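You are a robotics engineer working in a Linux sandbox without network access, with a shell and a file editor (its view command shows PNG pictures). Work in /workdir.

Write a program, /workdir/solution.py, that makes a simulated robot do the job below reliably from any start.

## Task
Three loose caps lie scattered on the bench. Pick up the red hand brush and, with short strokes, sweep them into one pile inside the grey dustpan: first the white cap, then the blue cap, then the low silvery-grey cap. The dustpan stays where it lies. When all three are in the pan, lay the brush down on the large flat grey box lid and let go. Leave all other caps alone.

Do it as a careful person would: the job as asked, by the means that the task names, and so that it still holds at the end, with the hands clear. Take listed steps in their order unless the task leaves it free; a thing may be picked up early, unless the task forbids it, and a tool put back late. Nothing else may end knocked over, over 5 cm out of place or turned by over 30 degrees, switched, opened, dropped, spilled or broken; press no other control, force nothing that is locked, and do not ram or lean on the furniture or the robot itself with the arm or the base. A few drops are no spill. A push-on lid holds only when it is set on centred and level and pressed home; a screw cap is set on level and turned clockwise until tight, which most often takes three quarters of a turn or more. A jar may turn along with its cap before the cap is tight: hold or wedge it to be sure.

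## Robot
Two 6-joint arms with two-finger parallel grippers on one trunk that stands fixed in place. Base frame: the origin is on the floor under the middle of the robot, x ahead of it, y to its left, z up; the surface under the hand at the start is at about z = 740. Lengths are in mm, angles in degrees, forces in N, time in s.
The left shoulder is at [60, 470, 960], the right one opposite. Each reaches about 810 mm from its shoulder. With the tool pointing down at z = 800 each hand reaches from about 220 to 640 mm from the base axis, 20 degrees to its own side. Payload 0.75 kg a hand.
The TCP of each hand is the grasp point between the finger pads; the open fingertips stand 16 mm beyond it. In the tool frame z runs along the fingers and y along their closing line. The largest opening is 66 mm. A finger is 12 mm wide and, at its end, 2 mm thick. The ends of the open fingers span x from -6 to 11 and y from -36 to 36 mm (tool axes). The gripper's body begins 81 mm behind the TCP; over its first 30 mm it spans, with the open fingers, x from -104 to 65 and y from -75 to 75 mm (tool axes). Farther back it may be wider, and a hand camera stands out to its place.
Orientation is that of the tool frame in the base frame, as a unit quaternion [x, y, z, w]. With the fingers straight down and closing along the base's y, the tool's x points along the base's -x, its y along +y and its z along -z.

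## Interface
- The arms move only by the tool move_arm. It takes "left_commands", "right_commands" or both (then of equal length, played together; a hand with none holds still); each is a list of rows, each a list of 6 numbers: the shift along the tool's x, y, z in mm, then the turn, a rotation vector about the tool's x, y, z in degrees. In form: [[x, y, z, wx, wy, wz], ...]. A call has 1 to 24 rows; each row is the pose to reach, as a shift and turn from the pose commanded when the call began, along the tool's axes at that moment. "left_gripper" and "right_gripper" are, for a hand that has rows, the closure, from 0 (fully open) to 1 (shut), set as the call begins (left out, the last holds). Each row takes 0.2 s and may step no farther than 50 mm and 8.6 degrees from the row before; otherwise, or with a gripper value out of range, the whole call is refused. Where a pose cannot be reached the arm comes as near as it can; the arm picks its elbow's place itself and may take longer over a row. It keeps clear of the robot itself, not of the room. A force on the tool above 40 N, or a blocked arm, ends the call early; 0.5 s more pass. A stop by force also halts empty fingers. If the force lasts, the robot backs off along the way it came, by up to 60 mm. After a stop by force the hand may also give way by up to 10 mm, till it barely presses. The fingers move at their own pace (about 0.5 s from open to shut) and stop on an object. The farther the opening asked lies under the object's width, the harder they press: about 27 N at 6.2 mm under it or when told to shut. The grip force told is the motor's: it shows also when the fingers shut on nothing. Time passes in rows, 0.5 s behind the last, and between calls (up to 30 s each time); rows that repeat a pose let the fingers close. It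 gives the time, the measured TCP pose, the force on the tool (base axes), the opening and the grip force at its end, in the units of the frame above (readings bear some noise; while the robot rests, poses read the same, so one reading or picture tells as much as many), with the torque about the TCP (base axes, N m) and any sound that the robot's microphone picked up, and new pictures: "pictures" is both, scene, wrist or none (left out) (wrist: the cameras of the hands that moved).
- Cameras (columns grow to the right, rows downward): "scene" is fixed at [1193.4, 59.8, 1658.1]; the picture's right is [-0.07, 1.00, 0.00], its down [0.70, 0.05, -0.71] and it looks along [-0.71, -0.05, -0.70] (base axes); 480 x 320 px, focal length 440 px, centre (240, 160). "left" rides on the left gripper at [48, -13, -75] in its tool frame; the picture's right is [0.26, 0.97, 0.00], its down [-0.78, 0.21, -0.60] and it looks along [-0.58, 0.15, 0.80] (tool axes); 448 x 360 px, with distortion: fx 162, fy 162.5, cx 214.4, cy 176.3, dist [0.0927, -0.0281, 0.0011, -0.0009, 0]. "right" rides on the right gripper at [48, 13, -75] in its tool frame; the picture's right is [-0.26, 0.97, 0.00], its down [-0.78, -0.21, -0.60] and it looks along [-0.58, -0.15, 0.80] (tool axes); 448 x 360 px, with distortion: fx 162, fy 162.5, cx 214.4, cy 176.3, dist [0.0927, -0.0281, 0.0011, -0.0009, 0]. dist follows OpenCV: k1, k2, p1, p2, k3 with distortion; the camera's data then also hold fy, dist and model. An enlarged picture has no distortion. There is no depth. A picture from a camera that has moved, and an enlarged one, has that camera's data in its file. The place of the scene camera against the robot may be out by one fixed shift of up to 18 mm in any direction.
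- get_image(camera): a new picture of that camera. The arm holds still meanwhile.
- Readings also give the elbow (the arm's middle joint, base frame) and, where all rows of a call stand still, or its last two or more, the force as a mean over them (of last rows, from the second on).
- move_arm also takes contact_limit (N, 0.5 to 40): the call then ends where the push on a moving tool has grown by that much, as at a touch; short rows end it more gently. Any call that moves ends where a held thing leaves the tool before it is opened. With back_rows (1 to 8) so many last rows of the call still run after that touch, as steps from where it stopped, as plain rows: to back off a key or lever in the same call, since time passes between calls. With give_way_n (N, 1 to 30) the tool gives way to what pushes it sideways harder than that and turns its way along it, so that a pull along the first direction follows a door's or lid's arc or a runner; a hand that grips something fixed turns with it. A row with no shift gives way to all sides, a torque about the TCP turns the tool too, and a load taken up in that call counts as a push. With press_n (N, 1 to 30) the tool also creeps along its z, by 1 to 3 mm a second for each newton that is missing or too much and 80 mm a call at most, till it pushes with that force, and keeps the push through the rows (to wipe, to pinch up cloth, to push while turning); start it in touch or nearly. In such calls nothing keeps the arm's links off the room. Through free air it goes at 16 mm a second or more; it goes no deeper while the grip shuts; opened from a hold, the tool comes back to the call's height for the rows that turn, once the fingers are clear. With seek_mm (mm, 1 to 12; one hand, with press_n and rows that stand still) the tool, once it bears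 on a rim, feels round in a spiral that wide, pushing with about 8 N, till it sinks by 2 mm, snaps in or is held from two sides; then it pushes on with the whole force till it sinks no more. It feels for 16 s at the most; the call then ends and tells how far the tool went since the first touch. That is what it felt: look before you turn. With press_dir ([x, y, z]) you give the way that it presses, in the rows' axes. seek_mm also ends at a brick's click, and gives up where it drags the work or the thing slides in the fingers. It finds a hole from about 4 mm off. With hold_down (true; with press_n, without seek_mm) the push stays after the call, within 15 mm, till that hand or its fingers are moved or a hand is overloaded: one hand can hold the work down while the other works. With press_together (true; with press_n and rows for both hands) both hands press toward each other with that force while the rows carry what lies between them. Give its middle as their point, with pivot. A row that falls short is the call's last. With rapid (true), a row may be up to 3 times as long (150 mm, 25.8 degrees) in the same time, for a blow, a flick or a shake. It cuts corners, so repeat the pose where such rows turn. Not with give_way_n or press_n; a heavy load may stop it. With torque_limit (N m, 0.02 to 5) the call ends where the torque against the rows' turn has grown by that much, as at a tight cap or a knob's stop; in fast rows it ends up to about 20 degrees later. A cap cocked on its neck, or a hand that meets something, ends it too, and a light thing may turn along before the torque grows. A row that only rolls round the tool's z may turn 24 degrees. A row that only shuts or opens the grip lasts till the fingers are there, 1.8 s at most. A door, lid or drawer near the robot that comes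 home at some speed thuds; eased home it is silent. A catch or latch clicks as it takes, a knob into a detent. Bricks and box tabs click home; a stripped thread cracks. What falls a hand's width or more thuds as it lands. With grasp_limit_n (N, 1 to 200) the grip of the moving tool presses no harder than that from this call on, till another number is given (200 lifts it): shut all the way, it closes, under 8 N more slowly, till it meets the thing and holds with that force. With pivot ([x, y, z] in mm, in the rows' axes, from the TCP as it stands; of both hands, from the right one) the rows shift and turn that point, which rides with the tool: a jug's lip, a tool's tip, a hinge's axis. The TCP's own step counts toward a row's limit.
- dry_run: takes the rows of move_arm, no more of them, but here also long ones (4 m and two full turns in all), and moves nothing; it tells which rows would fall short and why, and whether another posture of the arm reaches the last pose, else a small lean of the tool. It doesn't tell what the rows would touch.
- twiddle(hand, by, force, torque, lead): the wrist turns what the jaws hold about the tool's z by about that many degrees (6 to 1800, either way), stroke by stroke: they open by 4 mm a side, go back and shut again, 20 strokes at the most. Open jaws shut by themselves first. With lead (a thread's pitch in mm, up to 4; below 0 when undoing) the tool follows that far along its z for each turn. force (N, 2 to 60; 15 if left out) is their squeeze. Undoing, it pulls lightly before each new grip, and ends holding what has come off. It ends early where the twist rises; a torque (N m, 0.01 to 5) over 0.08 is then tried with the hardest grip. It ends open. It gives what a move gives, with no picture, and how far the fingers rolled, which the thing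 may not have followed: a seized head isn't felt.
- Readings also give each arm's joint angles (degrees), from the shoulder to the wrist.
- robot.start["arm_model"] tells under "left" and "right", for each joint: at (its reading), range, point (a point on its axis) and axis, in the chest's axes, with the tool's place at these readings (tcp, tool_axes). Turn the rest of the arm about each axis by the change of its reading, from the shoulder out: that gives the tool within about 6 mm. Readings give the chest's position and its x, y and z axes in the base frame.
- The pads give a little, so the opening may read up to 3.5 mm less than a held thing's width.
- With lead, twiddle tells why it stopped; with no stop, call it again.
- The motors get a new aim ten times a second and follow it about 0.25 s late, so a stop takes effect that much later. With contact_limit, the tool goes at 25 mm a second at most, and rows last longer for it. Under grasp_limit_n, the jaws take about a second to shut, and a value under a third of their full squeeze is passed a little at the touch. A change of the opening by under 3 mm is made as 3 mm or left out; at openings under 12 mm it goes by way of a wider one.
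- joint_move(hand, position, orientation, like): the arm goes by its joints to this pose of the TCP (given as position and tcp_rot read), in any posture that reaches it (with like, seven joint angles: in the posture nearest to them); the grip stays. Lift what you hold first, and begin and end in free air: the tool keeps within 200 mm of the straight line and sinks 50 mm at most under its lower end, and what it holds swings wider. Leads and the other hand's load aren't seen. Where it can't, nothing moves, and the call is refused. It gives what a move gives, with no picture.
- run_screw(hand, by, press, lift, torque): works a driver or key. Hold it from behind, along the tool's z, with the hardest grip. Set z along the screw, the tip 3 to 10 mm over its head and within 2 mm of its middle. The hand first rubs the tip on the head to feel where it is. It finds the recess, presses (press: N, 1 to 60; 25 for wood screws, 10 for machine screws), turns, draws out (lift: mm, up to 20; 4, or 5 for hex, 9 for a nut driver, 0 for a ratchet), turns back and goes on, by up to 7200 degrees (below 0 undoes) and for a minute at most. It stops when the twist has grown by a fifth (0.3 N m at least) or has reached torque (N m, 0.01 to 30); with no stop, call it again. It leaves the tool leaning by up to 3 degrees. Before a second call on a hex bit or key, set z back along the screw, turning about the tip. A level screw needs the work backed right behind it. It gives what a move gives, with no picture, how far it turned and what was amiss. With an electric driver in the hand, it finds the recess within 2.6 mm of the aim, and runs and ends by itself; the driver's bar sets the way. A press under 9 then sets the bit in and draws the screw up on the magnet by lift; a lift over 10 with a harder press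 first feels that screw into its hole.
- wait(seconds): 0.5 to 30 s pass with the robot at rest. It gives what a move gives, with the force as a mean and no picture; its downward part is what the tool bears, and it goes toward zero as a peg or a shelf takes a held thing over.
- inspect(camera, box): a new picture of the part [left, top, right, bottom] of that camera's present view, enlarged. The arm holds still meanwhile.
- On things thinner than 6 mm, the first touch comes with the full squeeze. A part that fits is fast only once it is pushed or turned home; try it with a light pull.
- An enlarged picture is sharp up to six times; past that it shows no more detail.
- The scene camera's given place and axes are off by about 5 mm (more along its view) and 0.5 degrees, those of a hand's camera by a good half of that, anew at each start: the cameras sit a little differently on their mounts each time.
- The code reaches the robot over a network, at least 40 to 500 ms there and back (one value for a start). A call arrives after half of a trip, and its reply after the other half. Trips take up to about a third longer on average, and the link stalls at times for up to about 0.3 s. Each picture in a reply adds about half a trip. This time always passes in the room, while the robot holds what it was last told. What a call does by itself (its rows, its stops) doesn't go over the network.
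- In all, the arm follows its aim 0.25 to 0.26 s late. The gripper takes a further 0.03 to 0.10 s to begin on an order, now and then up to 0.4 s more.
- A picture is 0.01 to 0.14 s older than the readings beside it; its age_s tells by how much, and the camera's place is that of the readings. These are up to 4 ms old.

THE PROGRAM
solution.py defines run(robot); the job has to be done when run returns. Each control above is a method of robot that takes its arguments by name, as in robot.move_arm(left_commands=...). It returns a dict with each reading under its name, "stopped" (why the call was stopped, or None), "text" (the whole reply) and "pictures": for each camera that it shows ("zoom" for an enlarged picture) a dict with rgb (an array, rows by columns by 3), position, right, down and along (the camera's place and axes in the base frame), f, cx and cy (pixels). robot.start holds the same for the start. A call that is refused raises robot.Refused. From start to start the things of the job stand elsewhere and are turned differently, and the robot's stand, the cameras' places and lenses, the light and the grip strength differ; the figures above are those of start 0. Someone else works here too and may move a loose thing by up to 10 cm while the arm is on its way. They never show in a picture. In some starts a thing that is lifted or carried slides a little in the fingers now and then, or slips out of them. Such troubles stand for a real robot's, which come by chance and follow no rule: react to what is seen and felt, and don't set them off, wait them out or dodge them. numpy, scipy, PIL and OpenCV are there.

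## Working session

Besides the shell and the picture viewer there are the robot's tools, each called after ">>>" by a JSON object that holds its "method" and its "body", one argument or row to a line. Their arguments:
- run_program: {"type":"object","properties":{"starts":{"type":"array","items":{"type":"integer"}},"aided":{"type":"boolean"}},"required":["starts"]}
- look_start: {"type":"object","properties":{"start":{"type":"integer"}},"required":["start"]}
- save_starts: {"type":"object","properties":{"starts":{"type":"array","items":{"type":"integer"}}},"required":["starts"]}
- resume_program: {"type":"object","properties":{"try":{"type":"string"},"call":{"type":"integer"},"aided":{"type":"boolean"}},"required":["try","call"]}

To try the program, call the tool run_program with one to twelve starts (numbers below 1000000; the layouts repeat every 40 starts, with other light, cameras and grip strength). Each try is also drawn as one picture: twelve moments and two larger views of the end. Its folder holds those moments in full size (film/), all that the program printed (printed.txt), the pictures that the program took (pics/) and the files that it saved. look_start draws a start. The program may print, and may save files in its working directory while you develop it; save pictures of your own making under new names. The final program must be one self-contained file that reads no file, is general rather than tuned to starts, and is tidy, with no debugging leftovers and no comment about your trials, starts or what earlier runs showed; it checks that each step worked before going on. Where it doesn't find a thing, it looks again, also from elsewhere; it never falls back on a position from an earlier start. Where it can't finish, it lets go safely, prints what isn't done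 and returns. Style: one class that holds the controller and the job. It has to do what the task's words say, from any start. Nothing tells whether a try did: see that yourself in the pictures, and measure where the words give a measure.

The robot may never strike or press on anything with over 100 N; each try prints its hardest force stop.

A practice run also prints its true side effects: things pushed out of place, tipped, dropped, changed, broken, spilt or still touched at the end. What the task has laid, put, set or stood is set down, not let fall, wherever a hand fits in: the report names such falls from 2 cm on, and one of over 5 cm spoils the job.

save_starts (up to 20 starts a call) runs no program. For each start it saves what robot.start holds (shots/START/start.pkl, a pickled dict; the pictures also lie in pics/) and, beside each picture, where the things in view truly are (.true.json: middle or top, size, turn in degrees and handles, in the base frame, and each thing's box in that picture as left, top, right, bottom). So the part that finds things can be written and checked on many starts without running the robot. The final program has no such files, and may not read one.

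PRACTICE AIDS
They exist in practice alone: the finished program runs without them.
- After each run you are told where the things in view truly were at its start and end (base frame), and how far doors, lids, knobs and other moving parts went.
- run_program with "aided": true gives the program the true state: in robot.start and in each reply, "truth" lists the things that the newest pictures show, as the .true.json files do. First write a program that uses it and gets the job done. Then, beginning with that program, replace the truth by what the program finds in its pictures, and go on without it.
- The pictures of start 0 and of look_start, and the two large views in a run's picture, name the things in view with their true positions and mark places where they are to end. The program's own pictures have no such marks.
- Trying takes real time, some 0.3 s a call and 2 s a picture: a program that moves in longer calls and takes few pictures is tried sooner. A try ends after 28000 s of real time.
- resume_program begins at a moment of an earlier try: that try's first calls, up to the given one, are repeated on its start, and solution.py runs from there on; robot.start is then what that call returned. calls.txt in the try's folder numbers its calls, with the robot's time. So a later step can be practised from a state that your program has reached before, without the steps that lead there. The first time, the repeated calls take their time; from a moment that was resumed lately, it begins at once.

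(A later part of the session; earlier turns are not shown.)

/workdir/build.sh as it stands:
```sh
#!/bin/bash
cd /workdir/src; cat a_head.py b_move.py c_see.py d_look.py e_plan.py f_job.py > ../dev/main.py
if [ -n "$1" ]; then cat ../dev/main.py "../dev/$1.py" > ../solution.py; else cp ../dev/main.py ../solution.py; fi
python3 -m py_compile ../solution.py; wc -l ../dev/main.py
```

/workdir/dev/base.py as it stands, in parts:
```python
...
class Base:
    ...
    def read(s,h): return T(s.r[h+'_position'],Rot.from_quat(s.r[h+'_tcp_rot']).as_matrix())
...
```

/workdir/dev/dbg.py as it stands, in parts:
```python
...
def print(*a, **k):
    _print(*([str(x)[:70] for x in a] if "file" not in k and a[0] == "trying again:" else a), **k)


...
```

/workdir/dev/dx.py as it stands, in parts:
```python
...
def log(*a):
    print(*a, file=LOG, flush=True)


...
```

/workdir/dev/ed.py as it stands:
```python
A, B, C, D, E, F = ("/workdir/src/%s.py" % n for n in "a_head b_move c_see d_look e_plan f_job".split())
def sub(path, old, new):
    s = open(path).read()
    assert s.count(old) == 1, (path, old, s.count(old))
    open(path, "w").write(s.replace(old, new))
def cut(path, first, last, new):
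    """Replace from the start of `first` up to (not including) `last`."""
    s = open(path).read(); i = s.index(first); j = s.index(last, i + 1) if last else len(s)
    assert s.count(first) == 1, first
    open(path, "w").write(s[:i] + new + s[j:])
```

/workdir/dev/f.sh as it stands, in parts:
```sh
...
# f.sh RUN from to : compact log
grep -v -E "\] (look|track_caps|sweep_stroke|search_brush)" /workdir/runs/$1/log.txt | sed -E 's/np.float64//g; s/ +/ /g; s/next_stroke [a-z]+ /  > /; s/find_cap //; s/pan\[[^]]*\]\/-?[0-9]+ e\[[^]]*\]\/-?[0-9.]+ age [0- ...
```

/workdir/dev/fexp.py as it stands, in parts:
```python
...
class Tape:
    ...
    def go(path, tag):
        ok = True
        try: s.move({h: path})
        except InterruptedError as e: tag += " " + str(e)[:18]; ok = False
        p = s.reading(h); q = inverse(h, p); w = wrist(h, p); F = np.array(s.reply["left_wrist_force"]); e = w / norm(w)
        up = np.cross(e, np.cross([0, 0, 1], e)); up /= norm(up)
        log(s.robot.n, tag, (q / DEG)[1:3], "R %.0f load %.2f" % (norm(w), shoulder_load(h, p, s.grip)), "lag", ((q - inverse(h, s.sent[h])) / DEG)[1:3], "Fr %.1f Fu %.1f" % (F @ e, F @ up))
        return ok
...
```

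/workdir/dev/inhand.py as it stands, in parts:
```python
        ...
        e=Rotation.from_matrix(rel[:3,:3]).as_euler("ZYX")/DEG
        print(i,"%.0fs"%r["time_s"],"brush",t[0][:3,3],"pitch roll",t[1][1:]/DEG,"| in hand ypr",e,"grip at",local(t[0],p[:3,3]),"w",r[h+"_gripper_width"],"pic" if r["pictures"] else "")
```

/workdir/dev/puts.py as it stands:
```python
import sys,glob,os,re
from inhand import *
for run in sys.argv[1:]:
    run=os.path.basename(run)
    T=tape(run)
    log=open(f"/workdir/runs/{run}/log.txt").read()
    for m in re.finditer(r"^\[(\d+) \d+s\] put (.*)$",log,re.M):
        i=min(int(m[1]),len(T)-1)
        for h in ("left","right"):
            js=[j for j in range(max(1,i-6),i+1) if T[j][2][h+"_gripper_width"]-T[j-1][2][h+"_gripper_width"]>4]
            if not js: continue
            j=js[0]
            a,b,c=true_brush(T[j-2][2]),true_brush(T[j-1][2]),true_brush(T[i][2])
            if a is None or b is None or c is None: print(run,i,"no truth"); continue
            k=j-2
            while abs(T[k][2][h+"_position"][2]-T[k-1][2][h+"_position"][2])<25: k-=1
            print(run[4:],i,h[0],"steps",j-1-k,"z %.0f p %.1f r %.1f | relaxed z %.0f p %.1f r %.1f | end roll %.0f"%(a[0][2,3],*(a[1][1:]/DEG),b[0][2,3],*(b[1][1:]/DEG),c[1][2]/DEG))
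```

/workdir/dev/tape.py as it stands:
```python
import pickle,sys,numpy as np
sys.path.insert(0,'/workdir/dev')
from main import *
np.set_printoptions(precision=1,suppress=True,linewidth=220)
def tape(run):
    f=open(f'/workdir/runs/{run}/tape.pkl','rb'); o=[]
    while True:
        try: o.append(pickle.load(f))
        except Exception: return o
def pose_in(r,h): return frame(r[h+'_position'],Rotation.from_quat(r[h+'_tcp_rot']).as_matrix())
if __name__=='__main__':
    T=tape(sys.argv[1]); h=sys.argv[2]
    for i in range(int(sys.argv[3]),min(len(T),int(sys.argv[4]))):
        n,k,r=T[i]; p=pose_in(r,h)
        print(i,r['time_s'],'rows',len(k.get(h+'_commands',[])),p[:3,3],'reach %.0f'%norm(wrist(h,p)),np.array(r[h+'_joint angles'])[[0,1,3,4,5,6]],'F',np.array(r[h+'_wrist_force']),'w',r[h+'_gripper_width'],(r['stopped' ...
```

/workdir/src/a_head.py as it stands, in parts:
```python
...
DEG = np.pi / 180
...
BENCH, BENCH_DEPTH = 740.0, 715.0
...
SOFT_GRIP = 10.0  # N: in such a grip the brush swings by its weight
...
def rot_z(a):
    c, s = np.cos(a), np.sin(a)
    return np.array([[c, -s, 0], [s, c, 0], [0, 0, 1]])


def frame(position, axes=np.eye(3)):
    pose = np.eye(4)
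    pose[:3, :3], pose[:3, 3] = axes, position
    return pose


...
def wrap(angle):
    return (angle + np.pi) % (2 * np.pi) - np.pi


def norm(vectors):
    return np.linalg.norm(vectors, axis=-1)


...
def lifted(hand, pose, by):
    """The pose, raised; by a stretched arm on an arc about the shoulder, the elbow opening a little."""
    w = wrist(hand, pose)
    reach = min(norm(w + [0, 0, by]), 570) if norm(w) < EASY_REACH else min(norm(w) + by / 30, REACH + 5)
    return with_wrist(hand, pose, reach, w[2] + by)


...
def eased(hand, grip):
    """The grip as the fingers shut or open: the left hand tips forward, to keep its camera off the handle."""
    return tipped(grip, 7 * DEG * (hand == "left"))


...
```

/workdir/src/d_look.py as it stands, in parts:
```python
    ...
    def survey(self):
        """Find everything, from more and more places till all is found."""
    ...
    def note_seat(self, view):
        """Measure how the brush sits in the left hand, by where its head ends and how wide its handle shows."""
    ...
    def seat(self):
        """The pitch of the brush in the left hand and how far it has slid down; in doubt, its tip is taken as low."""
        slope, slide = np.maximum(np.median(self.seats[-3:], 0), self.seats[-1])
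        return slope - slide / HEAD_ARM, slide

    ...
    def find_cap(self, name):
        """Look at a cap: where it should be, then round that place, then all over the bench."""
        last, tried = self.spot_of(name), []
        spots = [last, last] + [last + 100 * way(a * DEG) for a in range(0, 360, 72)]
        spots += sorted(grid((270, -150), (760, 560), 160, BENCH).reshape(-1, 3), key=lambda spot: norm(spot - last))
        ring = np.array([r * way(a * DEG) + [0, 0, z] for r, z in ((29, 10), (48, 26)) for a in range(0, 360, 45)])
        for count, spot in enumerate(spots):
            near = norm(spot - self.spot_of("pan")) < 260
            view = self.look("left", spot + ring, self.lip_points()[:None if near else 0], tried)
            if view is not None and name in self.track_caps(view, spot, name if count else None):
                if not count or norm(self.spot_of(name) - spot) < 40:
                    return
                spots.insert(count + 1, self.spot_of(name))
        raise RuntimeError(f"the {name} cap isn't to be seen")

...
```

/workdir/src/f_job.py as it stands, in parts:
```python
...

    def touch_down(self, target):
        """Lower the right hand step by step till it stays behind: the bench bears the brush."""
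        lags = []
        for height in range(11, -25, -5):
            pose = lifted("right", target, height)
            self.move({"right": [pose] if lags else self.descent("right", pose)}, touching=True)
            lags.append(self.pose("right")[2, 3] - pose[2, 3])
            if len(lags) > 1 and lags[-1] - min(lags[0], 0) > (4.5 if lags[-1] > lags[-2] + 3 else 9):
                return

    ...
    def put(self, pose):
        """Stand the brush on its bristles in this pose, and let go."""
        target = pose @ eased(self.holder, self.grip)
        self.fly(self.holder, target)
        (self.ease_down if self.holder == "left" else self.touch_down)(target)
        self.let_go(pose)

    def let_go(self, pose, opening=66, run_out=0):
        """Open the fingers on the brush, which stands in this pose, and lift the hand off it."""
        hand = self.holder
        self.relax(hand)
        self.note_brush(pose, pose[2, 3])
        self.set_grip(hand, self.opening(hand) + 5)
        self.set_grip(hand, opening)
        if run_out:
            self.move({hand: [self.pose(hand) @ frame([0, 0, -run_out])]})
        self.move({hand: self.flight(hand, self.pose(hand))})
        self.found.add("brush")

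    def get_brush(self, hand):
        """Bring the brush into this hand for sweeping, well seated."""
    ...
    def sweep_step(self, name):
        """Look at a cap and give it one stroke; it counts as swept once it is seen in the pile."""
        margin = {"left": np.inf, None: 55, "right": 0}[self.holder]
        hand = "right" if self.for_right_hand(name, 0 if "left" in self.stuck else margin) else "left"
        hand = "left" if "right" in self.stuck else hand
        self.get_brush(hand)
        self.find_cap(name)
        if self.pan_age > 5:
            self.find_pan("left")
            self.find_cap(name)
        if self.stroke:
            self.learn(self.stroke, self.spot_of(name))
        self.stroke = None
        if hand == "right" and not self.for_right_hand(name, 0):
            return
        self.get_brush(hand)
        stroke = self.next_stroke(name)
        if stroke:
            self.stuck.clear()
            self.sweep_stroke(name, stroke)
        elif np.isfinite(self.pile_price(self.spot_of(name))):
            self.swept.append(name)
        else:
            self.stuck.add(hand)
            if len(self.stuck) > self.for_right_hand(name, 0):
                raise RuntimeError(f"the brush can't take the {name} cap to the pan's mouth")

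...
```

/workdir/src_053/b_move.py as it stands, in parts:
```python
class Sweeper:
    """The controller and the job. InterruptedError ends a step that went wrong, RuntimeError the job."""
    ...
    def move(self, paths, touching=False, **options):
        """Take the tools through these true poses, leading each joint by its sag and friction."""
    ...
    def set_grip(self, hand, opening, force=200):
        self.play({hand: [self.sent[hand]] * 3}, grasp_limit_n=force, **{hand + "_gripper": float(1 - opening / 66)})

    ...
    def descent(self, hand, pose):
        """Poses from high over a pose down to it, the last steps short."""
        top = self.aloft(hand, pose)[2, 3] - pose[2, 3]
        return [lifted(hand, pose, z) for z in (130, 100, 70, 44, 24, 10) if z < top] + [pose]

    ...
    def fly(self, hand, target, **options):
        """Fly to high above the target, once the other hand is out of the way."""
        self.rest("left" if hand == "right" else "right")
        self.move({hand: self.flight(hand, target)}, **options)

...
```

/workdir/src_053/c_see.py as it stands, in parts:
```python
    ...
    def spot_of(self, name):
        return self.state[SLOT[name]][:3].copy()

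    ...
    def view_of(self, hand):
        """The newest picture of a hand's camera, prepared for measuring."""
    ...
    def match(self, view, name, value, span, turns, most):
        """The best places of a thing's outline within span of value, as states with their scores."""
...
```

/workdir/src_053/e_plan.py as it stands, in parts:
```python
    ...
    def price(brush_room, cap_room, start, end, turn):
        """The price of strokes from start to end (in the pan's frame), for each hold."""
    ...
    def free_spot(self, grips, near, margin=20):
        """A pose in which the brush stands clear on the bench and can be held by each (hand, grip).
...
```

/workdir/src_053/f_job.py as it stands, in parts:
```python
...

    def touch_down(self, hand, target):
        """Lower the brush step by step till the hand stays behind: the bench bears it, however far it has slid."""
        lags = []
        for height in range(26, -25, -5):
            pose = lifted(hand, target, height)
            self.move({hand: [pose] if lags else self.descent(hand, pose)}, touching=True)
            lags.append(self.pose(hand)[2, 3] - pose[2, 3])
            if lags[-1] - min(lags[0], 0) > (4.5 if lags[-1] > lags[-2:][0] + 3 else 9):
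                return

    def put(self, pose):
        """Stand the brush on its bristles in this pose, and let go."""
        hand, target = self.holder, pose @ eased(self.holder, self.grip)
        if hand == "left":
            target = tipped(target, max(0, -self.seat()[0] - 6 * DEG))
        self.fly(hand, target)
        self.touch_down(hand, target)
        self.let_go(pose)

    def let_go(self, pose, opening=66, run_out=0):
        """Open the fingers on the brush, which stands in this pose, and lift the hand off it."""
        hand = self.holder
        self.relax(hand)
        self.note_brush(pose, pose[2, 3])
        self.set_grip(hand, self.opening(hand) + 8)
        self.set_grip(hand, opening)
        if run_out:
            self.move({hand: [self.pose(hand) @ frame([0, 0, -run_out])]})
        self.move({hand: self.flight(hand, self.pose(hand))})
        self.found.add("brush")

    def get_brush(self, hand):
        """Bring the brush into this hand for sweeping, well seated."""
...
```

```bash
cd /workdir/dev && python3 - <<'EOF'
from ed import *
sub(D,'''        for count, spot in enumerate(spots):
            near = norm(spot - self.spot_of("pan")) < 260
''','''        for count in range(len(spots)):
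            spot = spots[count]
            near = norm(spot - self.spot_of("pan")) < 260
''')
EOF
cat dbg.py > tput.py; cat >> tput.py <<'EOF'


def work(self):
    self.survey(); rng = np.random.default_rng(1)
    def cycle():
        self.get_brush("left")
        near = frame([rng.uniform(300, 560), rng.uniform(-50, 520), BENCH], rot_z(rng.uniform(-2, 2)))
        self.put(self.free_spot([("left", self.grip)], near))
    for _ in range(9):
        try: cycle()
        except InterruptedError as e: print("trying again:", e)
Sweeper.work = work
EOF
cd .. && ./build.sh tput
```

```text
1677 ../dev/main.py
```

>>> {"method": "run_program", "body": {
  "starts": [257,265,275],
  "aided": true
}}

```text
start 257: the program ran to its end; ended at 369 s after 165 calls; force stops 0; side effects: none; picture: runs/054_start257/film.png
truly, at the start (base frame, mm): hand brush middle [341.0, -376.0, 779.0], turned 96.0 degrees; ribbed cap middle [604.0, -28.0, 753.0], turned 45.0 degrees; dustpan middle [507.0, 246.0, 772.0], turned 109.0 degrees; ribbed cap middle [354.0, -10.0, 753.0], turned 174.0 degrees; short-shot cap middle [280.0, 60.0, 748.0], turned -90.0 degrees; packing box lid middle [540.0, -340.0, 749.0], turned -90.0 degrees; mould cleaner spray button middle [800.0, -245.0, 929.0], slid to -0.0 (shut 0.0, open 3.0)
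truly, at the end (base frame, mm): hand brush middle [401.0, 46.0, 779.0], turned -38.0 degrees; ribbed cap middle [604.0, -28.0, 753.0], turned 45.0 degrees; dustpan middle [508.0, 247.0, 772.0], turned 109.0 degrees; ribbed cap middle [349.0, -26.0, 753.0], turned 173.0 degrees; short-shot cap middle [196.0, 70.0, 748.0], turned -103.0 degrees; packing box lid middle [540.0, -340.0, 749.0], turned -90.0 degrees; marker pen middle [440.0, -700.0, 749.0], turned -70.0 degrees; sponge middle [540.0, -690.0, 756.0]
truly, parts that move: mould cleaner spray button slides from 0 (shut) to 3 (open) mm: -0 at the start, -0 to -0 on the way, -0 at the end
trying again: the brush isn't where it was
trying again: the brush isn't where it was
trying again: the brush left the hand
trying again: a pose was out of reach
calls 164 swept 0 laid False wall 288

start 265: the program ran to its end; ended at 338 s after 169 calls; force stops 0; side effects: none; picture: runs/054_start265/film.png
truly, at the start (base frame, mm): hand brush middle [320.0, -291.0, 779.0], turned 32.0 degrees; ribbed cap middle [614.0, 99.0, 753.0], turned -161.0 degrees; dustpan middle [604.0, 387.0, 772.0], turned 165.0 degrees; ribbed cap middle [400.0, 110.0, 753.0], turned -90.0 degrees; short-shot cap middle [293.0, 202.0, 748.0], turned -39.0 degrees; packing box lid middle [590.0, -190.0, 749.0], turned -90.0 degrees
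truly, at the end (base frame, mm): hand brush middle [418.0, 210.0, 779.0], turned 2.0 degrees; ribbed cap middle [614.0, 99.0, 753.0], turned -161.0 degrees; dustpan middle [604.0, 387.0, 772.0], turned 165.0 degrees; ribbed cap middle [400.0, 110.0, 753.0], turned -90.0 degrees; short-shot cap middle [293.0, 202.0, 748.0], turned -39.0 degrees; packing box lid middle [590.0, -190.0, 749.0], turned -90.0 degrees; marker pen middle [490.0, -550.0, 749.0], turned -70.0 degrees; sponge middle [590.0, -540.0, 756.0]
truly, parts that move: mould release spray button slides from 0 (shut) to 3 (open) mm: -0 at the start, -0 to -0 on the way, -0 at the end; mould cleaner spray button slides from 0 (shut) to 3 (open) mm: -0 at the start, -0 to -0 on the way, -0 at the end; right bench drawer slides from 0 (shut) to 360 (open) mm: 0 at the start, 0 to 0 on the way, 0 at the end
calls 169 swept 0 laid False wall 222

start 275: the program ran to its end; ended at 510 s after 197 calls; force stops 0; side effects: none; picture: runs/054_start275/film.png
truly, at the start (base frame, mm): hand brush middle [294.0, -236.0, 779.0], turned 106.0 degrees; ribbed cap middle [593.0, -123.0, 753.0], turned -153.0 degrees; dustpan middle [494.0, 307.0, 772.0], turned -20.0 degrees; ribbed cap middle [350.0, -40.0, 753.0], turned -90.0 degrees; short-shot cap middle [264.0, 50.0, 748.0], turned -140.0 degrees; packing box lid middle [540.0, -340.0, 749.0], turned -90.0 degrees
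truly, at the end (base frame, mm): hand brush middle [343.0, 137.0, 779.0], turned 90.0 degrees; ribbed cap middle [593.0, -123.0, 753.0], turned -153.0 degrees; dustpan middle [494.0, 307.0, 772.0], turned -20.0 degrees; short-shot cap middle [246.0, 44.0, 748.0], turned -90.0 degrees; packing box lid middle [540.0, -340.0, 749.0], turned -90.0 degrees; marker pen middle [440.0, -700.0, 749.0], turned -70.0 degrees; sponge middle [540.0, -690.0, 756.0]
truly, parts that move: mould cleaner spray button slides from 0 (shut) to 3 (open) mm: -0 at the start, -0 to -0 on the way, -0 at the end
trying again: the brush isn't where it was
calls 197 swept 0 laid False wall 304
```

```bash
cd /workdir/dev && python3 puts.py ../runs/054_* | cut -c6-; for r in 257 275; do grep -E "raised|STOPPED|find_brush|put " ../runs/054_start$r/log.txt | sed -E 's/np.float64//g; s/ +/ /g' | cut -c1-100; done
```

```text
257 23 r steps 4 z 740 p 0.0 r -0.1 | relaxed z 740 p 0.0 r -0.1 | end roll 0
257 40 l steps 4 z 742 p 0.5 r -0.7 | relaxed z 742 p 0.5 r -0.9 | end roll -0
257 55 l steps 3 z 746 p 2.3 r 1.8 | relaxed z 746 p 2.1 r 1.0 | end roll 90
257 116 l steps 3 z 740 p -0.0 r -1.0 | relaxed z 740 p 0.1 r -0.9 | end roll -0
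257 132 l steps 4 z 742 p 0.7 r -0.7 | relaxed z 744 p 1.5 r 1.4 | end roll 0
257 148 l steps 4 z 743 p 1.0 r 0.0 | relaxed z 745 p 2.0 r 0.5 | end roll -0
257 164 l steps 4 z 744 p 1.9 r -0.8 | relaxed z 744 p 1.8 r -2.2 | end roll 0
265 22 r steps 4 z 740 p -0.0 r 1.0 | relaxed z 740 p -0.0 r 1.0 | end roll 0
265 40 l steps 4 z 740 p 0.0 r 0.0 | relaxed z 740 p 0.0 r 0.0 | end roll 0
265 55 l steps 3 z 742 p 1.0 r -0.0 | relaxed z 742 p 1.0 r 0.2 | end roll -0
265 71 l steps 4 z 741 p 0.7 r 0.0 | relaxed z 741 p -0.3 r -1.3 | end roll -0
265 87 l steps 4 z 740 p 0.2 r 0.0 | relaxed z 740 p 0.2 r 0.0 | end roll 0
265 105 l steps 4 z 740 p -0.3 r 0.2 | relaxed z 740 p 0.3 r -0.9 | end roll 0
265 121 l steps 4 z 740 p 0.2 r -0.0 | relaxed z 740 p 0.2 r 0.0 | end roll -0
265 138 l steps 4 z 740 p 0.2 r 0.0 | relaxed z 740 p 0.2 r 0.0 | end roll 0
265 154 l steps 4 z 740 p 0.0 r -0.9 | relaxed z 740 p 0.0 r -1.0 | end roll -0
265 169 l steps 3 z 744 p 1.7 r -0.0 | relaxed z 744 p 1.5 r -1.4 | end roll 0
275 23 r steps 4 z 740 p 0.0 r 0.1 | relaxed z 740 p 0.0 r 0.1 | end roll 0
275 40 l steps 4 z 743 p 0.9 r 0.6 | relaxed z 742 p 0.7 r 0.6 | end roll 0
275 55 l steps 3 z 742 p 0.9 r 0.0 | relaxed z 742 p 0.7 r 0.9 | end roll -0
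275 71 l steps 4 z 743 p 1.2 r -0.0 | relaxed z 742 p 1.0 r 0.2 | end roll 0
275 86 l steps 3 z 745 p 2.0 r 0.0 | relaxed z 745 p 2.4 r 0.4 | end roll -20
275 151 l steps 3 z 746 p 2.7 r -0.0 | relaxed z 746 p 2.5 r 0.0 | end roll 0
275 166 l steps 3 z 747 p 3.1 r -0.0 | relaxed z 747 p 2.8 r 0.4 | end roll 0
275 181 l steps 3 z 746 p 2.7 r 0.0 | relaxed z 746 p 2.2 r -1.9 | end roll -0
275 197 l steps 4 z 740 p 0.0 r -0.0 | relaxed z 740 p 0.0 r -0.0 | end roll 0
[23 66s] put brush[ 320 -140]/-90/r0/z0 e[-2 4]/0.0
[40 100s] put brush[300 280]/-90/r0/z0 e[-5 -4]/0.0
[55 128s] put brush[400 60]/-15/r0/z0 e[ 6 31]/2.0
[56 131s] take raised the brush isn't where it was
[58 136s] find_brush brush[404 72]/-14/r90/z17 e[10 43]/2.8
[61 148s] find_brush brush[403 70]/-15/r90/z19 e[ 9 41]/1.8
 STOPPED 69 stopped in row 16 (left hand): the held thing left
[71 185s] find_brush brush[376 219]/103/r-90/z18 e[37 9]/-2.2
[84 216s] find_brush brush[303 209]/102/r180/z69 e[-3 3]/-1.3
[99 253s] find_brush brush[295 255]/-91/r0/z0 e[-6 1]/-0.1
[116 283s] put brush[380 80]/-15/r0/z0 e[4 7]/0.0
[132 312s] put brush[300 280]/-90/r0/z0 e[-7 12]/0.0
[148 340s] put brush[300 280]/-90/r0/z0 e[-5 12]/4.0
[164 368s] put brush[400 60]/-30/r0/z0 e[-1 14]/8.0
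[23 76s] put brush[ 320 -140]/-90/r0/z0 e[-2 2]/1.0
[40 117s] put brush[440 60]/-30/r0/z0 e[-6 -4]/-0.0
[55 147s] put brush[540 40]/-15/r0/z0 e[-4 -4]/-1.0
[71 181s] put brush[520 40]/0/r0/z0 e[-3 -1]/0.0
[86 213s] put brush[420 60]/0/r0/z0 e[ 5 -27]/-12.0
[87 217s] take raised the brush isn't where it was
[89 224s] find_brush brush[440 49]/12/r-90/z16 e[ 25 -38]/-0.4
[103 275s] find_brush brush[285 173]/103/r90/z18 e[-41 -12]/2.5
[117 316s] find_brush brush[360 199]/102/r180/z70 e[0 2]/0.3
[135 377s] find_brush brush[492 57]/-15/r0/z-0 e[-4 -1]/-0.2
[151 413s] put brush[420 60]/-30/r0/z0 e[-5 7]/4.0
[166 444s] put brush[440 40]/-15/r0/z0 e[ -5 -10]/-5.0
[181 473s] put brush[420 60]/0/r0/z0 e[-3 -8]/-3.0
[197 510s] put brush[340 140]/90/r0/z0 e[-3 3]/0.0
```

```bash
cd /workdir/dev && for a in "054_start257 left 48 56" "054_start275 left 80 87" "054_start257 left 158 165"; do python3 inhand.py $a | sed -E 's/ +/ /g; s/pitch roll//; s/in hand//' | cut -c1-130; echo; done
```

```text
48 118s brush [397.1 61.4 856.6]  [10.3 -0.7] |  ypr [-0.3 2.9 -0.6] grip at [-50.4 0.5 63.4] w 21.6 
49 120s brush [397. 62.9 764.7]  [10.7 -0. ] |  ypr [-0.3 3.4 -0.3] grip at [-51.2 -0.1 64.1] w 21.6 
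50 121s brush [396.4 64. 763.6]  [10.2 0.2] |  ypr [-0.4 2.7 0. ] grip at [-50.1 -1. 64.4] w 21.8 
51 122s brush [405.8 63.6 746. ]  [2.3 1.8] |  ypr [-0.7 -4.8 1.5] grip at [-49.2 -0.7 65.3] w 21.8 pic
52 123s brush [404.8 63.1 746. ]  [2.1 1. ] |  ypr [-0.7 -5.2 0.8] grip at [-49. -0.6 64.9] w 21.8 
53 125s brush [414.2 78.6 741.9]  [ 0.1 18. ] |  ypr [-1.2 -7. 17.7] grip at [-52.5 3. 73.4] w 27.0 
54 126s brush [405.4 66.3 764.2]  [ 2.3 90.3] |  ypr [-2. -5. 90.1] grip at [-49.5 46.5 6.9] w 66.0 
55 128s brush [405.4 66.3 764.2]  [ 2.3 90.3] |  ypr [-1.8 -4.5 90.5] grip at [-49.9 95. 7.5] w 66.0 

80 203s brush [411.7 60. 764.5]  [9.3 0. ] |  ypr [0.1 2.4 0.1] grip at [-45.4 -0.9 63.7] w 21.4 
81 204s brush [411.8 60. 763.5]  [9.2 0. ] |  ypr [0.3 2.2 0.2] grip at [-45.1 -0.6 63.4] w 21.8 
82 206s brush [418.6 61. 745. ]  [2. 0.] |  ypr [-0.1 -4.9 -0.4] grip at [-44. -1.1 64.4] w 21.8 pic
83 207s brush [417.4 61.3 745. ]  [2.4 0.4] |  ypr [ 0.2 -4.8 -0.1] grip at [-43.4 -1.2 64.6] w 21.8 
84 209s brush [423.4 57.3 740.3]  [-0. -6.9] |  ypr [ 4.2 -7. -7.9] grip at [-45.9 -3.3 72. ] w 26.7 
85 211s brush [417.6 74.1 721.3]  [ 0. -19.6] |  ypr [ 11.3 -6.5 -21.2] grip at [-41.8 -37.7 83.6] w 65.7 
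86 213s brush [417.6 74.1 721.3]  [ 0. -19.6] |  ypr [ 11. -6.3 -20.8] grip at [-41.4 -59. 133. ] w 65.7 

158 360s brush [392.3 57.4 773.6]  [ 9.8 -0. ] |  ypr [-0.8 3.8 1.1] grip at [-44.1 -0.1 64.5] w 21.8 
159 361s brush [398. 54.7 754.2]  [5.8 1.1] |  ypr [-0.8 0.1 2.2] grip at [-43. -0.2 64.4] w 21.8 pic
160 363s brush [400.6 52.2 744. ]  [ 1.9 -0.8] |  ypr [-0.9 -3.8 0.4] grip at [-43.1 -1.1 65.8] w 21.8 pic
161 364s brush [400.2 51.3 744. ]  [ 1.8 -2.2] |  ypr [-0.9 -4.2 -0.3] grip at [-43. -1.4 65.7] w 21.8 
162 366s brush [401. 46. 740.]  [0. 0.] |  ypr [-8.2 -5.2 2.5] grip at [-43.5 0.2 73.4] w 26.9 
163 367s brush [401. 46. 740.]  [0. 0.] |  ypr [-8.1 -5.1 2.5] grip at [-43. -0.2 74.6] w 65.9 
164 368s brush [401. 46. 740.]  [0. 0.] |  ypr [-8. -3.7 3.4] grip at [-35.1 -4.4 132.2] w 65.9 
```

```bash
cd /workdir/dev && python3 - <<'EOF'
from ed import *
cut(F,"    def touch_down(self, target):","    def let_go(",'''    def touch_down(self, hand, target):
        """Lower the brush step by step till the bench bears it: the hand stays behind, or the head lifts.

        In the left hand it lands tip first and swings level in a soft grip, which the camera watches.
        """
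        watched = hand == "left"
        height, pitch, lags = 11 + watched * self.seat()[1], 0, []
        self.move({hand: self.descent(hand, lifted(hand, target, 2 * height + 8))}, touching=True)
        if watched:
            self.set_grip(hand, 0, SOFT_GRIP)
        while height > -25 and pitch > -2 * DEG:
            pose = lifted(hand, target, height)
            self.move({hand: [pose] * 2}, touching=True, pictures=watched)
            if watched:
                self.seats = []
                self.note_seat(self.view_of(hand))
                pitch = self.seat()[0] - np.arcsin((self.pose(hand) @ np.linalg.inv(self.grip))[2, 0])
            lags.append(self.pose(hand)[2, 3] - pose[2, 3])
            if pitch < 3 * DEG and lags[-1] - min(lags[0], 0) > (4.5 if lags[-1] > lags[-2:][0] + 3 else 9):
                break
            height -= np.clip(140 * pitch, 5, 12)
        if pitch < -3 * DEG:
            self.move({hand: [lifted(hand, self.pose(hand), min(-25 * pitch, 4))]}, touching=True)

    def put(self, pose):
        """Stand the brush on its bristles in this pose, and let go."""
        hand, target = self.holder, pose @ eased(self.holder, self.grip)
        self.fly(hand, target)
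        self.touch_down(hand, target)
        self.let_go(pose)

''')
EOF
cd .. && ./build.sh tput
```

```text
1677 ../dev/main.py
```

>>> {"method": "run_program", "body": {
  "starts": [257,265,275,264],
  "aided": true
}}

```text
start 257: the program ran to its end; ended at 358 s after 193 calls; force stops 0; side effects: none; picture: runs/055_start257/film.png
truly, at the start (base frame, mm): hand brush middle [341.0, -376.0, 779.0], turned 96.0 degrees; ribbed cap middle [604.0, -28.0, 753.0], turned 45.0 degrees; dustpan middle [507.0, 246.0, 772.0], turned 109.0 degrees; ribbed cap middle [354.0, -10.0, 753.0], turned 174.0 degrees; short-shot cap middle [280.0, 60.0, 748.0], turned -90.0 degrees; packing box lid middle [540.0, -340.0, 749.0], turned -90.0 degrees; mould cleaner spray button middle [800.0, -245.0, 929.0], slid to -0.0 (shut 0.0, open 3.0)
truly, at the end (base frame, mm): hand brush middle [382.0, 81.0, 779.0], turned -16.0 degrees; ribbed cap middle [604.0, -28.0, 753.0], turned 45.0 degrees; dustpan middle [507.0, 246.0, 772.0], turned 109.0 degrees; ribbed cap middle [354.0, -10.0, 753.0], turned 174.0 degrees; short-shot cap middle [280.0, 60.0, 748.0], turned -90.0 degrees; packing box lid middle [540.0, -340.0, 749.0], turned -90.0 degrees; marker pen middle [440.0, -700.0, 749.0], turned -70.0 degrees; sponge middle [540.0, -690.0, 756.0]
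truly, parts that move: mould cleaner spray button slides from 0 (shut) to 3 (open) mm: -0 at the start, -0 to -0 on the way, -0 at the end
calls 193 swept 0 laid False wall 226

start 265: the program ran to its end; ended at 356 s after 185 calls; force stops 0; side effects: none; picture: runs/055_start265/film.png
truly, at the start (base frame, mm): hand brush middle [320.0, -291.0, 779.0], turned 32.0 degrees; ribbed cap middle [614.0, 99.0, 753.0], turned -161.0 degrees; dustpan middle [604.0, 387.0, 772.0], turned 165.0 degrees; ribbed cap middle [400.0, 110.0, 753.0], turned -90.0 degrees; short-shot cap middle [293.0, 202.0, 748.0], turned -39.0 degrees; packing box lid middle [590.0, -190.0, 749.0], turned -90.0 degrees
truly, at the end (base frame, mm): hand brush middle [397.0, 204.0, 779.0], turned 1.0 degrees; ribbed cap middle [614.0, 99.0, 753.0], turned -161.0 degrees; dustpan middle [604.0, 387.0, 772.0], turned 165.0 degrees; ribbed cap middle [400.0, 110.0, 753.0], turned -90.0 degrees; short-shot cap middle [293.0, 202.0, 748.0], turned -39.0 degrees; packing box lid middle [590.0, -190.0, 749.0], turned -90.0 degrees; marker pen middle [490.0, -550.0, 749.0], turned -70.0 degrees; sponge middle [590.0, -540.0, 756.0]
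truly, parts that move: mould release spray button slides from 0 (shut) to 3 (open) mm: -0 at the start, -0 to -0 on the way, -0 at the end; mould cleaner spray button slides from 0 (shut) to 3 (open) mm: -0 at the start, -0 to -0 on the way, -0 at the end; right bench drawer slides from 0 (shut) to 360 (open) mm: 0 at the start, 0 to 0 on the way, 0 at the end
calls 185 swept 0 laid False wall 226

start 275: the program ran to its end; ended at 426 s after 186 calls; force stops 0; side effects: none; picture: runs/055_start275/film.png
truly, at the start (base frame, mm): hand brush middle [294.0, -236.0, 779.0], turned 106.0 degrees; ribbed cap middle [593.0, -123.0, 753.0], turned -153.0 degrees; dustpan middle [494.0, 307.0, 772.0], turned -20.0 degrees; ribbed cap middle [350.0, -40.0, 753.0], turned -90.0 degrees; short-shot cap middle [264.0, 50.0, 748.0], turned -140.0 degrees; packing box lid middle [540.0, -340.0, 749.0], turned -90.0 degrees
truly, at the end (base frame, mm): hand brush middle [568.0, 38.0, 779.0], turned 0.0 degrees; ribbed cap middle [593.0, -123.0, 753.0], turned -153.0 degrees; dustpan middle [494.0, 307.0, 772.0], turned -20.0 degrees; ribbed cap middle [350.0, -40.0, 753.0], turned -90.0 degrees; short-shot cap middle [264.0, 50.0, 748.0], turned -140.0 degrees; packing box lid middle [540.0, -340.0, 749.0], turned -90.0 degrees; mould cleaner spray can middle [800.0, -245.0, 829.0], turned 175.0 degrees; mould cleaner spray button middle [800.0, -245.0, 929.0], slid to -0.0 (shut 0.0, open 3.0); marker pen middle [440.0, -700.0, 749.0], turned -70.0 degrees; sponge middle [540.0, -690.0, 756.0]
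truly, parts that move: mould cleaner spray button slides from 0 (shut) to 3 (open) mm: -0 at the start, -0 to -0 on the way, -0 at the end
calls 186 swept 0 laid False wall 248

start 264: the program ran to its end; ended at 345 s after 183 calls; force stops 0; side effects: none; picture: runs/055_start264/film.png
truly, at the start (base frame, mm): hand brush middle [319.0, -437.0, 779.0], turned 44.0 degrees; ribbed cap middle [661.0, -135.0, 753.0], turned -69.0 degrees; dustpan middle [678.0, 148.0, 772.0], turned 114.0 degrees; ribbed cap middle [432.0, -140.0, 753.0], turned 133.0 degrees; short-shot cap middle [323.0, -49.0, 748.0], turned 171.0 degrees; packing box lid middle [610.0, -477.0, 749.0], turned 85.0 degrees; left bench drawer middle [383.0, 0.0, 616.0], slid to 0.0 (shut 0.0, open 360.0)
truly, at the end (base frame, mm): hand brush middle [417.0, 239.0, 779.0], turned -76.0 degrees; ribbed cap middle [661.0, -135.0, 753.0], turned -69.0 degrees; dustpan middle [678.0, 148.0, 772.0], turned 114.0 degrees; ribbed cap middle [432.0, -140.0, 753.0], turned 133.0 degrees; short-shot cap middle [323.0, -49.0, 748.0], turned 171.0 degrees; packing box lid middle [610.0, -477.0, 749.0], turned 85.0 degrees
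truly, parts that move: left bench drawer slides from 0 (shut) to 360 (open) mm: 0 at the start, 0 to 0 on the way, 0 at the end; right bench drawer slides from 0 (shut) to 360 (open) mm: 0 at the start, 0 to 0 on the way, 0 at the end
calls 183 swept 0 laid False wall 215
```

```bash
cd /workdir/dev && python3 puts.py ../runs/055_* | cut -c6- | sed 's/ | relaxed//; s/| end //'
```

```text
257 24 r steps 5 z 740 p 0.0 r 0.1 z 740 p 0.0 r 0.0 roll 0
257 44 l steps 7 z 740 p -2.5 r -1.7 z 740 p -2.0 r 0.0 roll 0
257 63 l steps 7 z 740 p -0.3 r -0.9 z 740 p -1.1 r -0.4 roll 0
257 82 l steps 7 z 740 p -0.5 r -0.9 z 740 p -1.0 r -1.6 roll -0
257 103 l steps 9 z 740 p -0.0 r 0.0 z 740 p -0.0 r -0.9 roll 0
257 121 l steps 6 z 740 p -0.7 r 1.0 z 740 p -0.5 r -0.9 roll 0
257 139 l steps 6 z 740 p -0.7 r -0.8 z 740 p -1.2 r -0.4 roll 0
257 156 l steps 5 z 740 p -0.2 r -0.2 z 740 p -0.4 r -0.1 roll -0
257 175 l steps 7 z 740 p 0.8 r -1.5 z 740 p 0.9 r -1.3 roll -0
257 193 l steps 6 z 740 p -0.2 r 0.1 z 740 p -0.3 r 0.9 roll 0
264 23 r steps 5 z 740 p 0.0 r -0.9 z 740 p 0.0 r -0.9 roll -0
264 43 l steps 5 z 740 p 0.2 r 0.1 z 740 p 0.0 r 0.0 roll 0
264 61 l steps 6 z 740 p -0.7 r -0.7 z 740 p -0.3 r -0.9 roll -0
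264 79 l steps 6 z 740 p 0.1 r -1.0 z 740 p -0.0 r -1.0 roll -0
264 96 l steps 5 z 740 p -0.3 r 0.8 z 740 p 0.0 r 0.0 roll -0
264 114 l steps 6 z 740 p -1.9 r -0.8 z 740 p -2.1 r -0.8 roll -0
264 132 l steps 6 z 740 p -0.3 r -0.9 z 740 p -0.5 r -0.9 roll -0
264 148 l steps 4 z 740 p 0.2 r 0.2 z 740 p 0.2 r 0.2 roll 0
264 165 l steps 5 z 740 p 0.3 r 0.1 z 740 p -0.0 r 0.1 roll -0
264 183 l steps 5 z 740 p 0.2 r -0.2 z 740 p -0.0 r 1.0 roll 0
265 23 r steps 5 z 740 p -0.0 r -1.0 z 740 p 0.0 r 1.0 roll 0
265 43 l steps 6 z 740 p 0.0 r -0.1 z 740 p 0.1 r -0.0 roll 0
265 61 l steps 6 z 740 p -0.3 r 0.9 z 740 p -0.3 r 0.9 roll -0
265 79 l steps 6 z 740 p -0.1 r -1.1 z 740 p -0.0 r -0.1 roll 0
265 97 l steps 6 z 740 p -3.0 r -1.3 z 740 p -1.7 r -0.9 roll 0
265 115 l steps 5 z 740 p -2.1 r 0.9 z 740 p -2.5 r -1.2 roll 0
265 131 l steps 4 z 740 p -0.0 r 0.1 z 740 p -0.0 r 0.1 roll 0
265 150 l steps 6 z 741 p -3.8 r -0.6 z 741 p -3.9 r 1.0 roll 0
265 167 l steps 5 z 741 p -3.3 r -1.6 z 741 p -3.7 r -0.0 roll -0
265 185 l steps 6 z 740 p -0.3 r -0.9 z 740 p -0.2 r -1.1 roll 0
275 24 r steps 5 z 740 p 0.0 r -1.0 z 740 p -0.0 r -0.9 roll -1
275 43 l steps 6 z 740 p -0.3 r -0.9 z 740 p 0.0 r -0.1 roll 0
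275 61 l steps 6 z 740 p 0.0 r 0.0 z 740 p -0.0 r 0.1 roll 0
275 79 l steps 6 z 740 p 0.0 r 0.0 z 740 p 0.0 r 0.0 roll -0
275 97 l steps 6 z 740 p -0.3 r -1.0 z 740 p -0.2 r -1.1 roll 0
275 115 l steps 6 z 740 p -0.1 r 1.0 z 740 p -0.0 r -0.9 roll 0
275 133 l steps 6 z 740 p -0.1 r -1.0 z 740 p -0.0 r -1.0 roll -0
275 151 l steps 6 z 740 p -0.2 r 0.1 z 740 p -0.3 r -0.3 roll 0
275 168 l steps 5 z 740 p -0.4 r -0.0 z 740 p -0.4 r -0.0 roll -0
275 186 l steps 6 z 740 p -0.0 r -0.1 z 742 p 0.9 r -0.0 roll -0
```

```bash
cd /workdir/dev && python3 - <<'EOF'
from ed import *
sub(F,'''        if pitch < -3 * DEG:
            self.move({hand: [lifted(hand, self.pose(hand), min(-25 * pitch, 4))]}, touching=True)''','''        if pitch < -2 * DEG:
            self.move({hand: [lifted(hand, self.pose(hand), min(-30 * pitch, 4))]}, touching=True)''')
EOF
cat > panmoves.py <<'EOF'
import sys,os,re
from tape import *
for run in sys.argv[1:]:
    run=os.path.basename(run); T=tape(run); log=open(f"/workdir/runs/{run}/log.txt").read().splitlines(); last=None
    for i,(n,k,r) in enumerate(T):
        p=[t for t in r.get("truth",[]) if t["name"]=="dustpan"]
        if not p: continue
        now=np.array([*p[0]["centre"][:2],3*p[0]["yaw"]])
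        if last is not None:
            d=now-last; d[2]=3*wrap(d[2]/3*DEG)/DEG
            if norm(d)>3.5:
                l=[x for x in log if "next_stroke" in x and int(re.match(r"\[(\d+)",x)[1])<i]
                print(run[9:],i,"moved %.0f turn %.1f"%(norm(d[:2]),d[2]/3),re.sub(r"\s+"," ",re.sub(r"np.float64|next_stroke| \d+s|price.*","",l[-1] if l else ""))[:110])
        last=now
EOF
python3 panmoves.py ../runs/053_*; grep -B3 -A1 STOPPED ../runs/053_start275/log.txt | cut -c1-170
```

```text
257 235 moved 18 turn 2.0 [196] grey at [77.4 -4. ] stays
264 81 moved 5 turn 1.0 [78] white at [-52.3 -68.1] dir -59 turn 7 L 45.0 hold [-1. 92. 3. 0.] MOUNT gap 24 
264 140 moved 3 turn 1.0 [137] grey at [-50.5 -53.9] dir -57 turn 7 L 40.0 hold [-1. 60. 3. 0.] MOUNT gap 22 
265 190 moved 4 turn 0.0 [185] grey at [-37.3 -9.1] dir -8 turn 7 L 45.0 hold [ 1. 60. 3. 0.] MOUNT gap 8 
265 199 moved 3 turn -1.0 [185] grey at [-37.3 -9.1] dir -8 turn 7 L 45.0 hold [ 1. 60. 3. 0.] MOUNT gap 8 
266 57 moved 5 turn 0.0 [54] white at [-45.7 -55.3] dir -36 turn 15 L 35.0 hold [-1. 60. 3. 0.] MOUNT gap 17 
[96 349s] track_caps ['blue']
[96 349s] find_cap blue[697 271] e[4 0] pan[658 244]/160 e[ 3 -5]/0.3 age 0 seat -2/-2 w 21.4 OFF along -0 side 21
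[96 349s] next_stroke blue at [-27.6 -39.5] dir 123 turn -38 L 20.0 hold [  1.  92.   3. -14.] MOUNT gap -2 price 14.8
   STOPPED 97 stopped in row 3 (left hand): the force on the too
[97 352s] sweep_stroke raised stopped in row 3 (left hand): the force 
```

```bash
cd /workdir && ./build.sh dbg
```

```text
1677 ../dev/main.py
```

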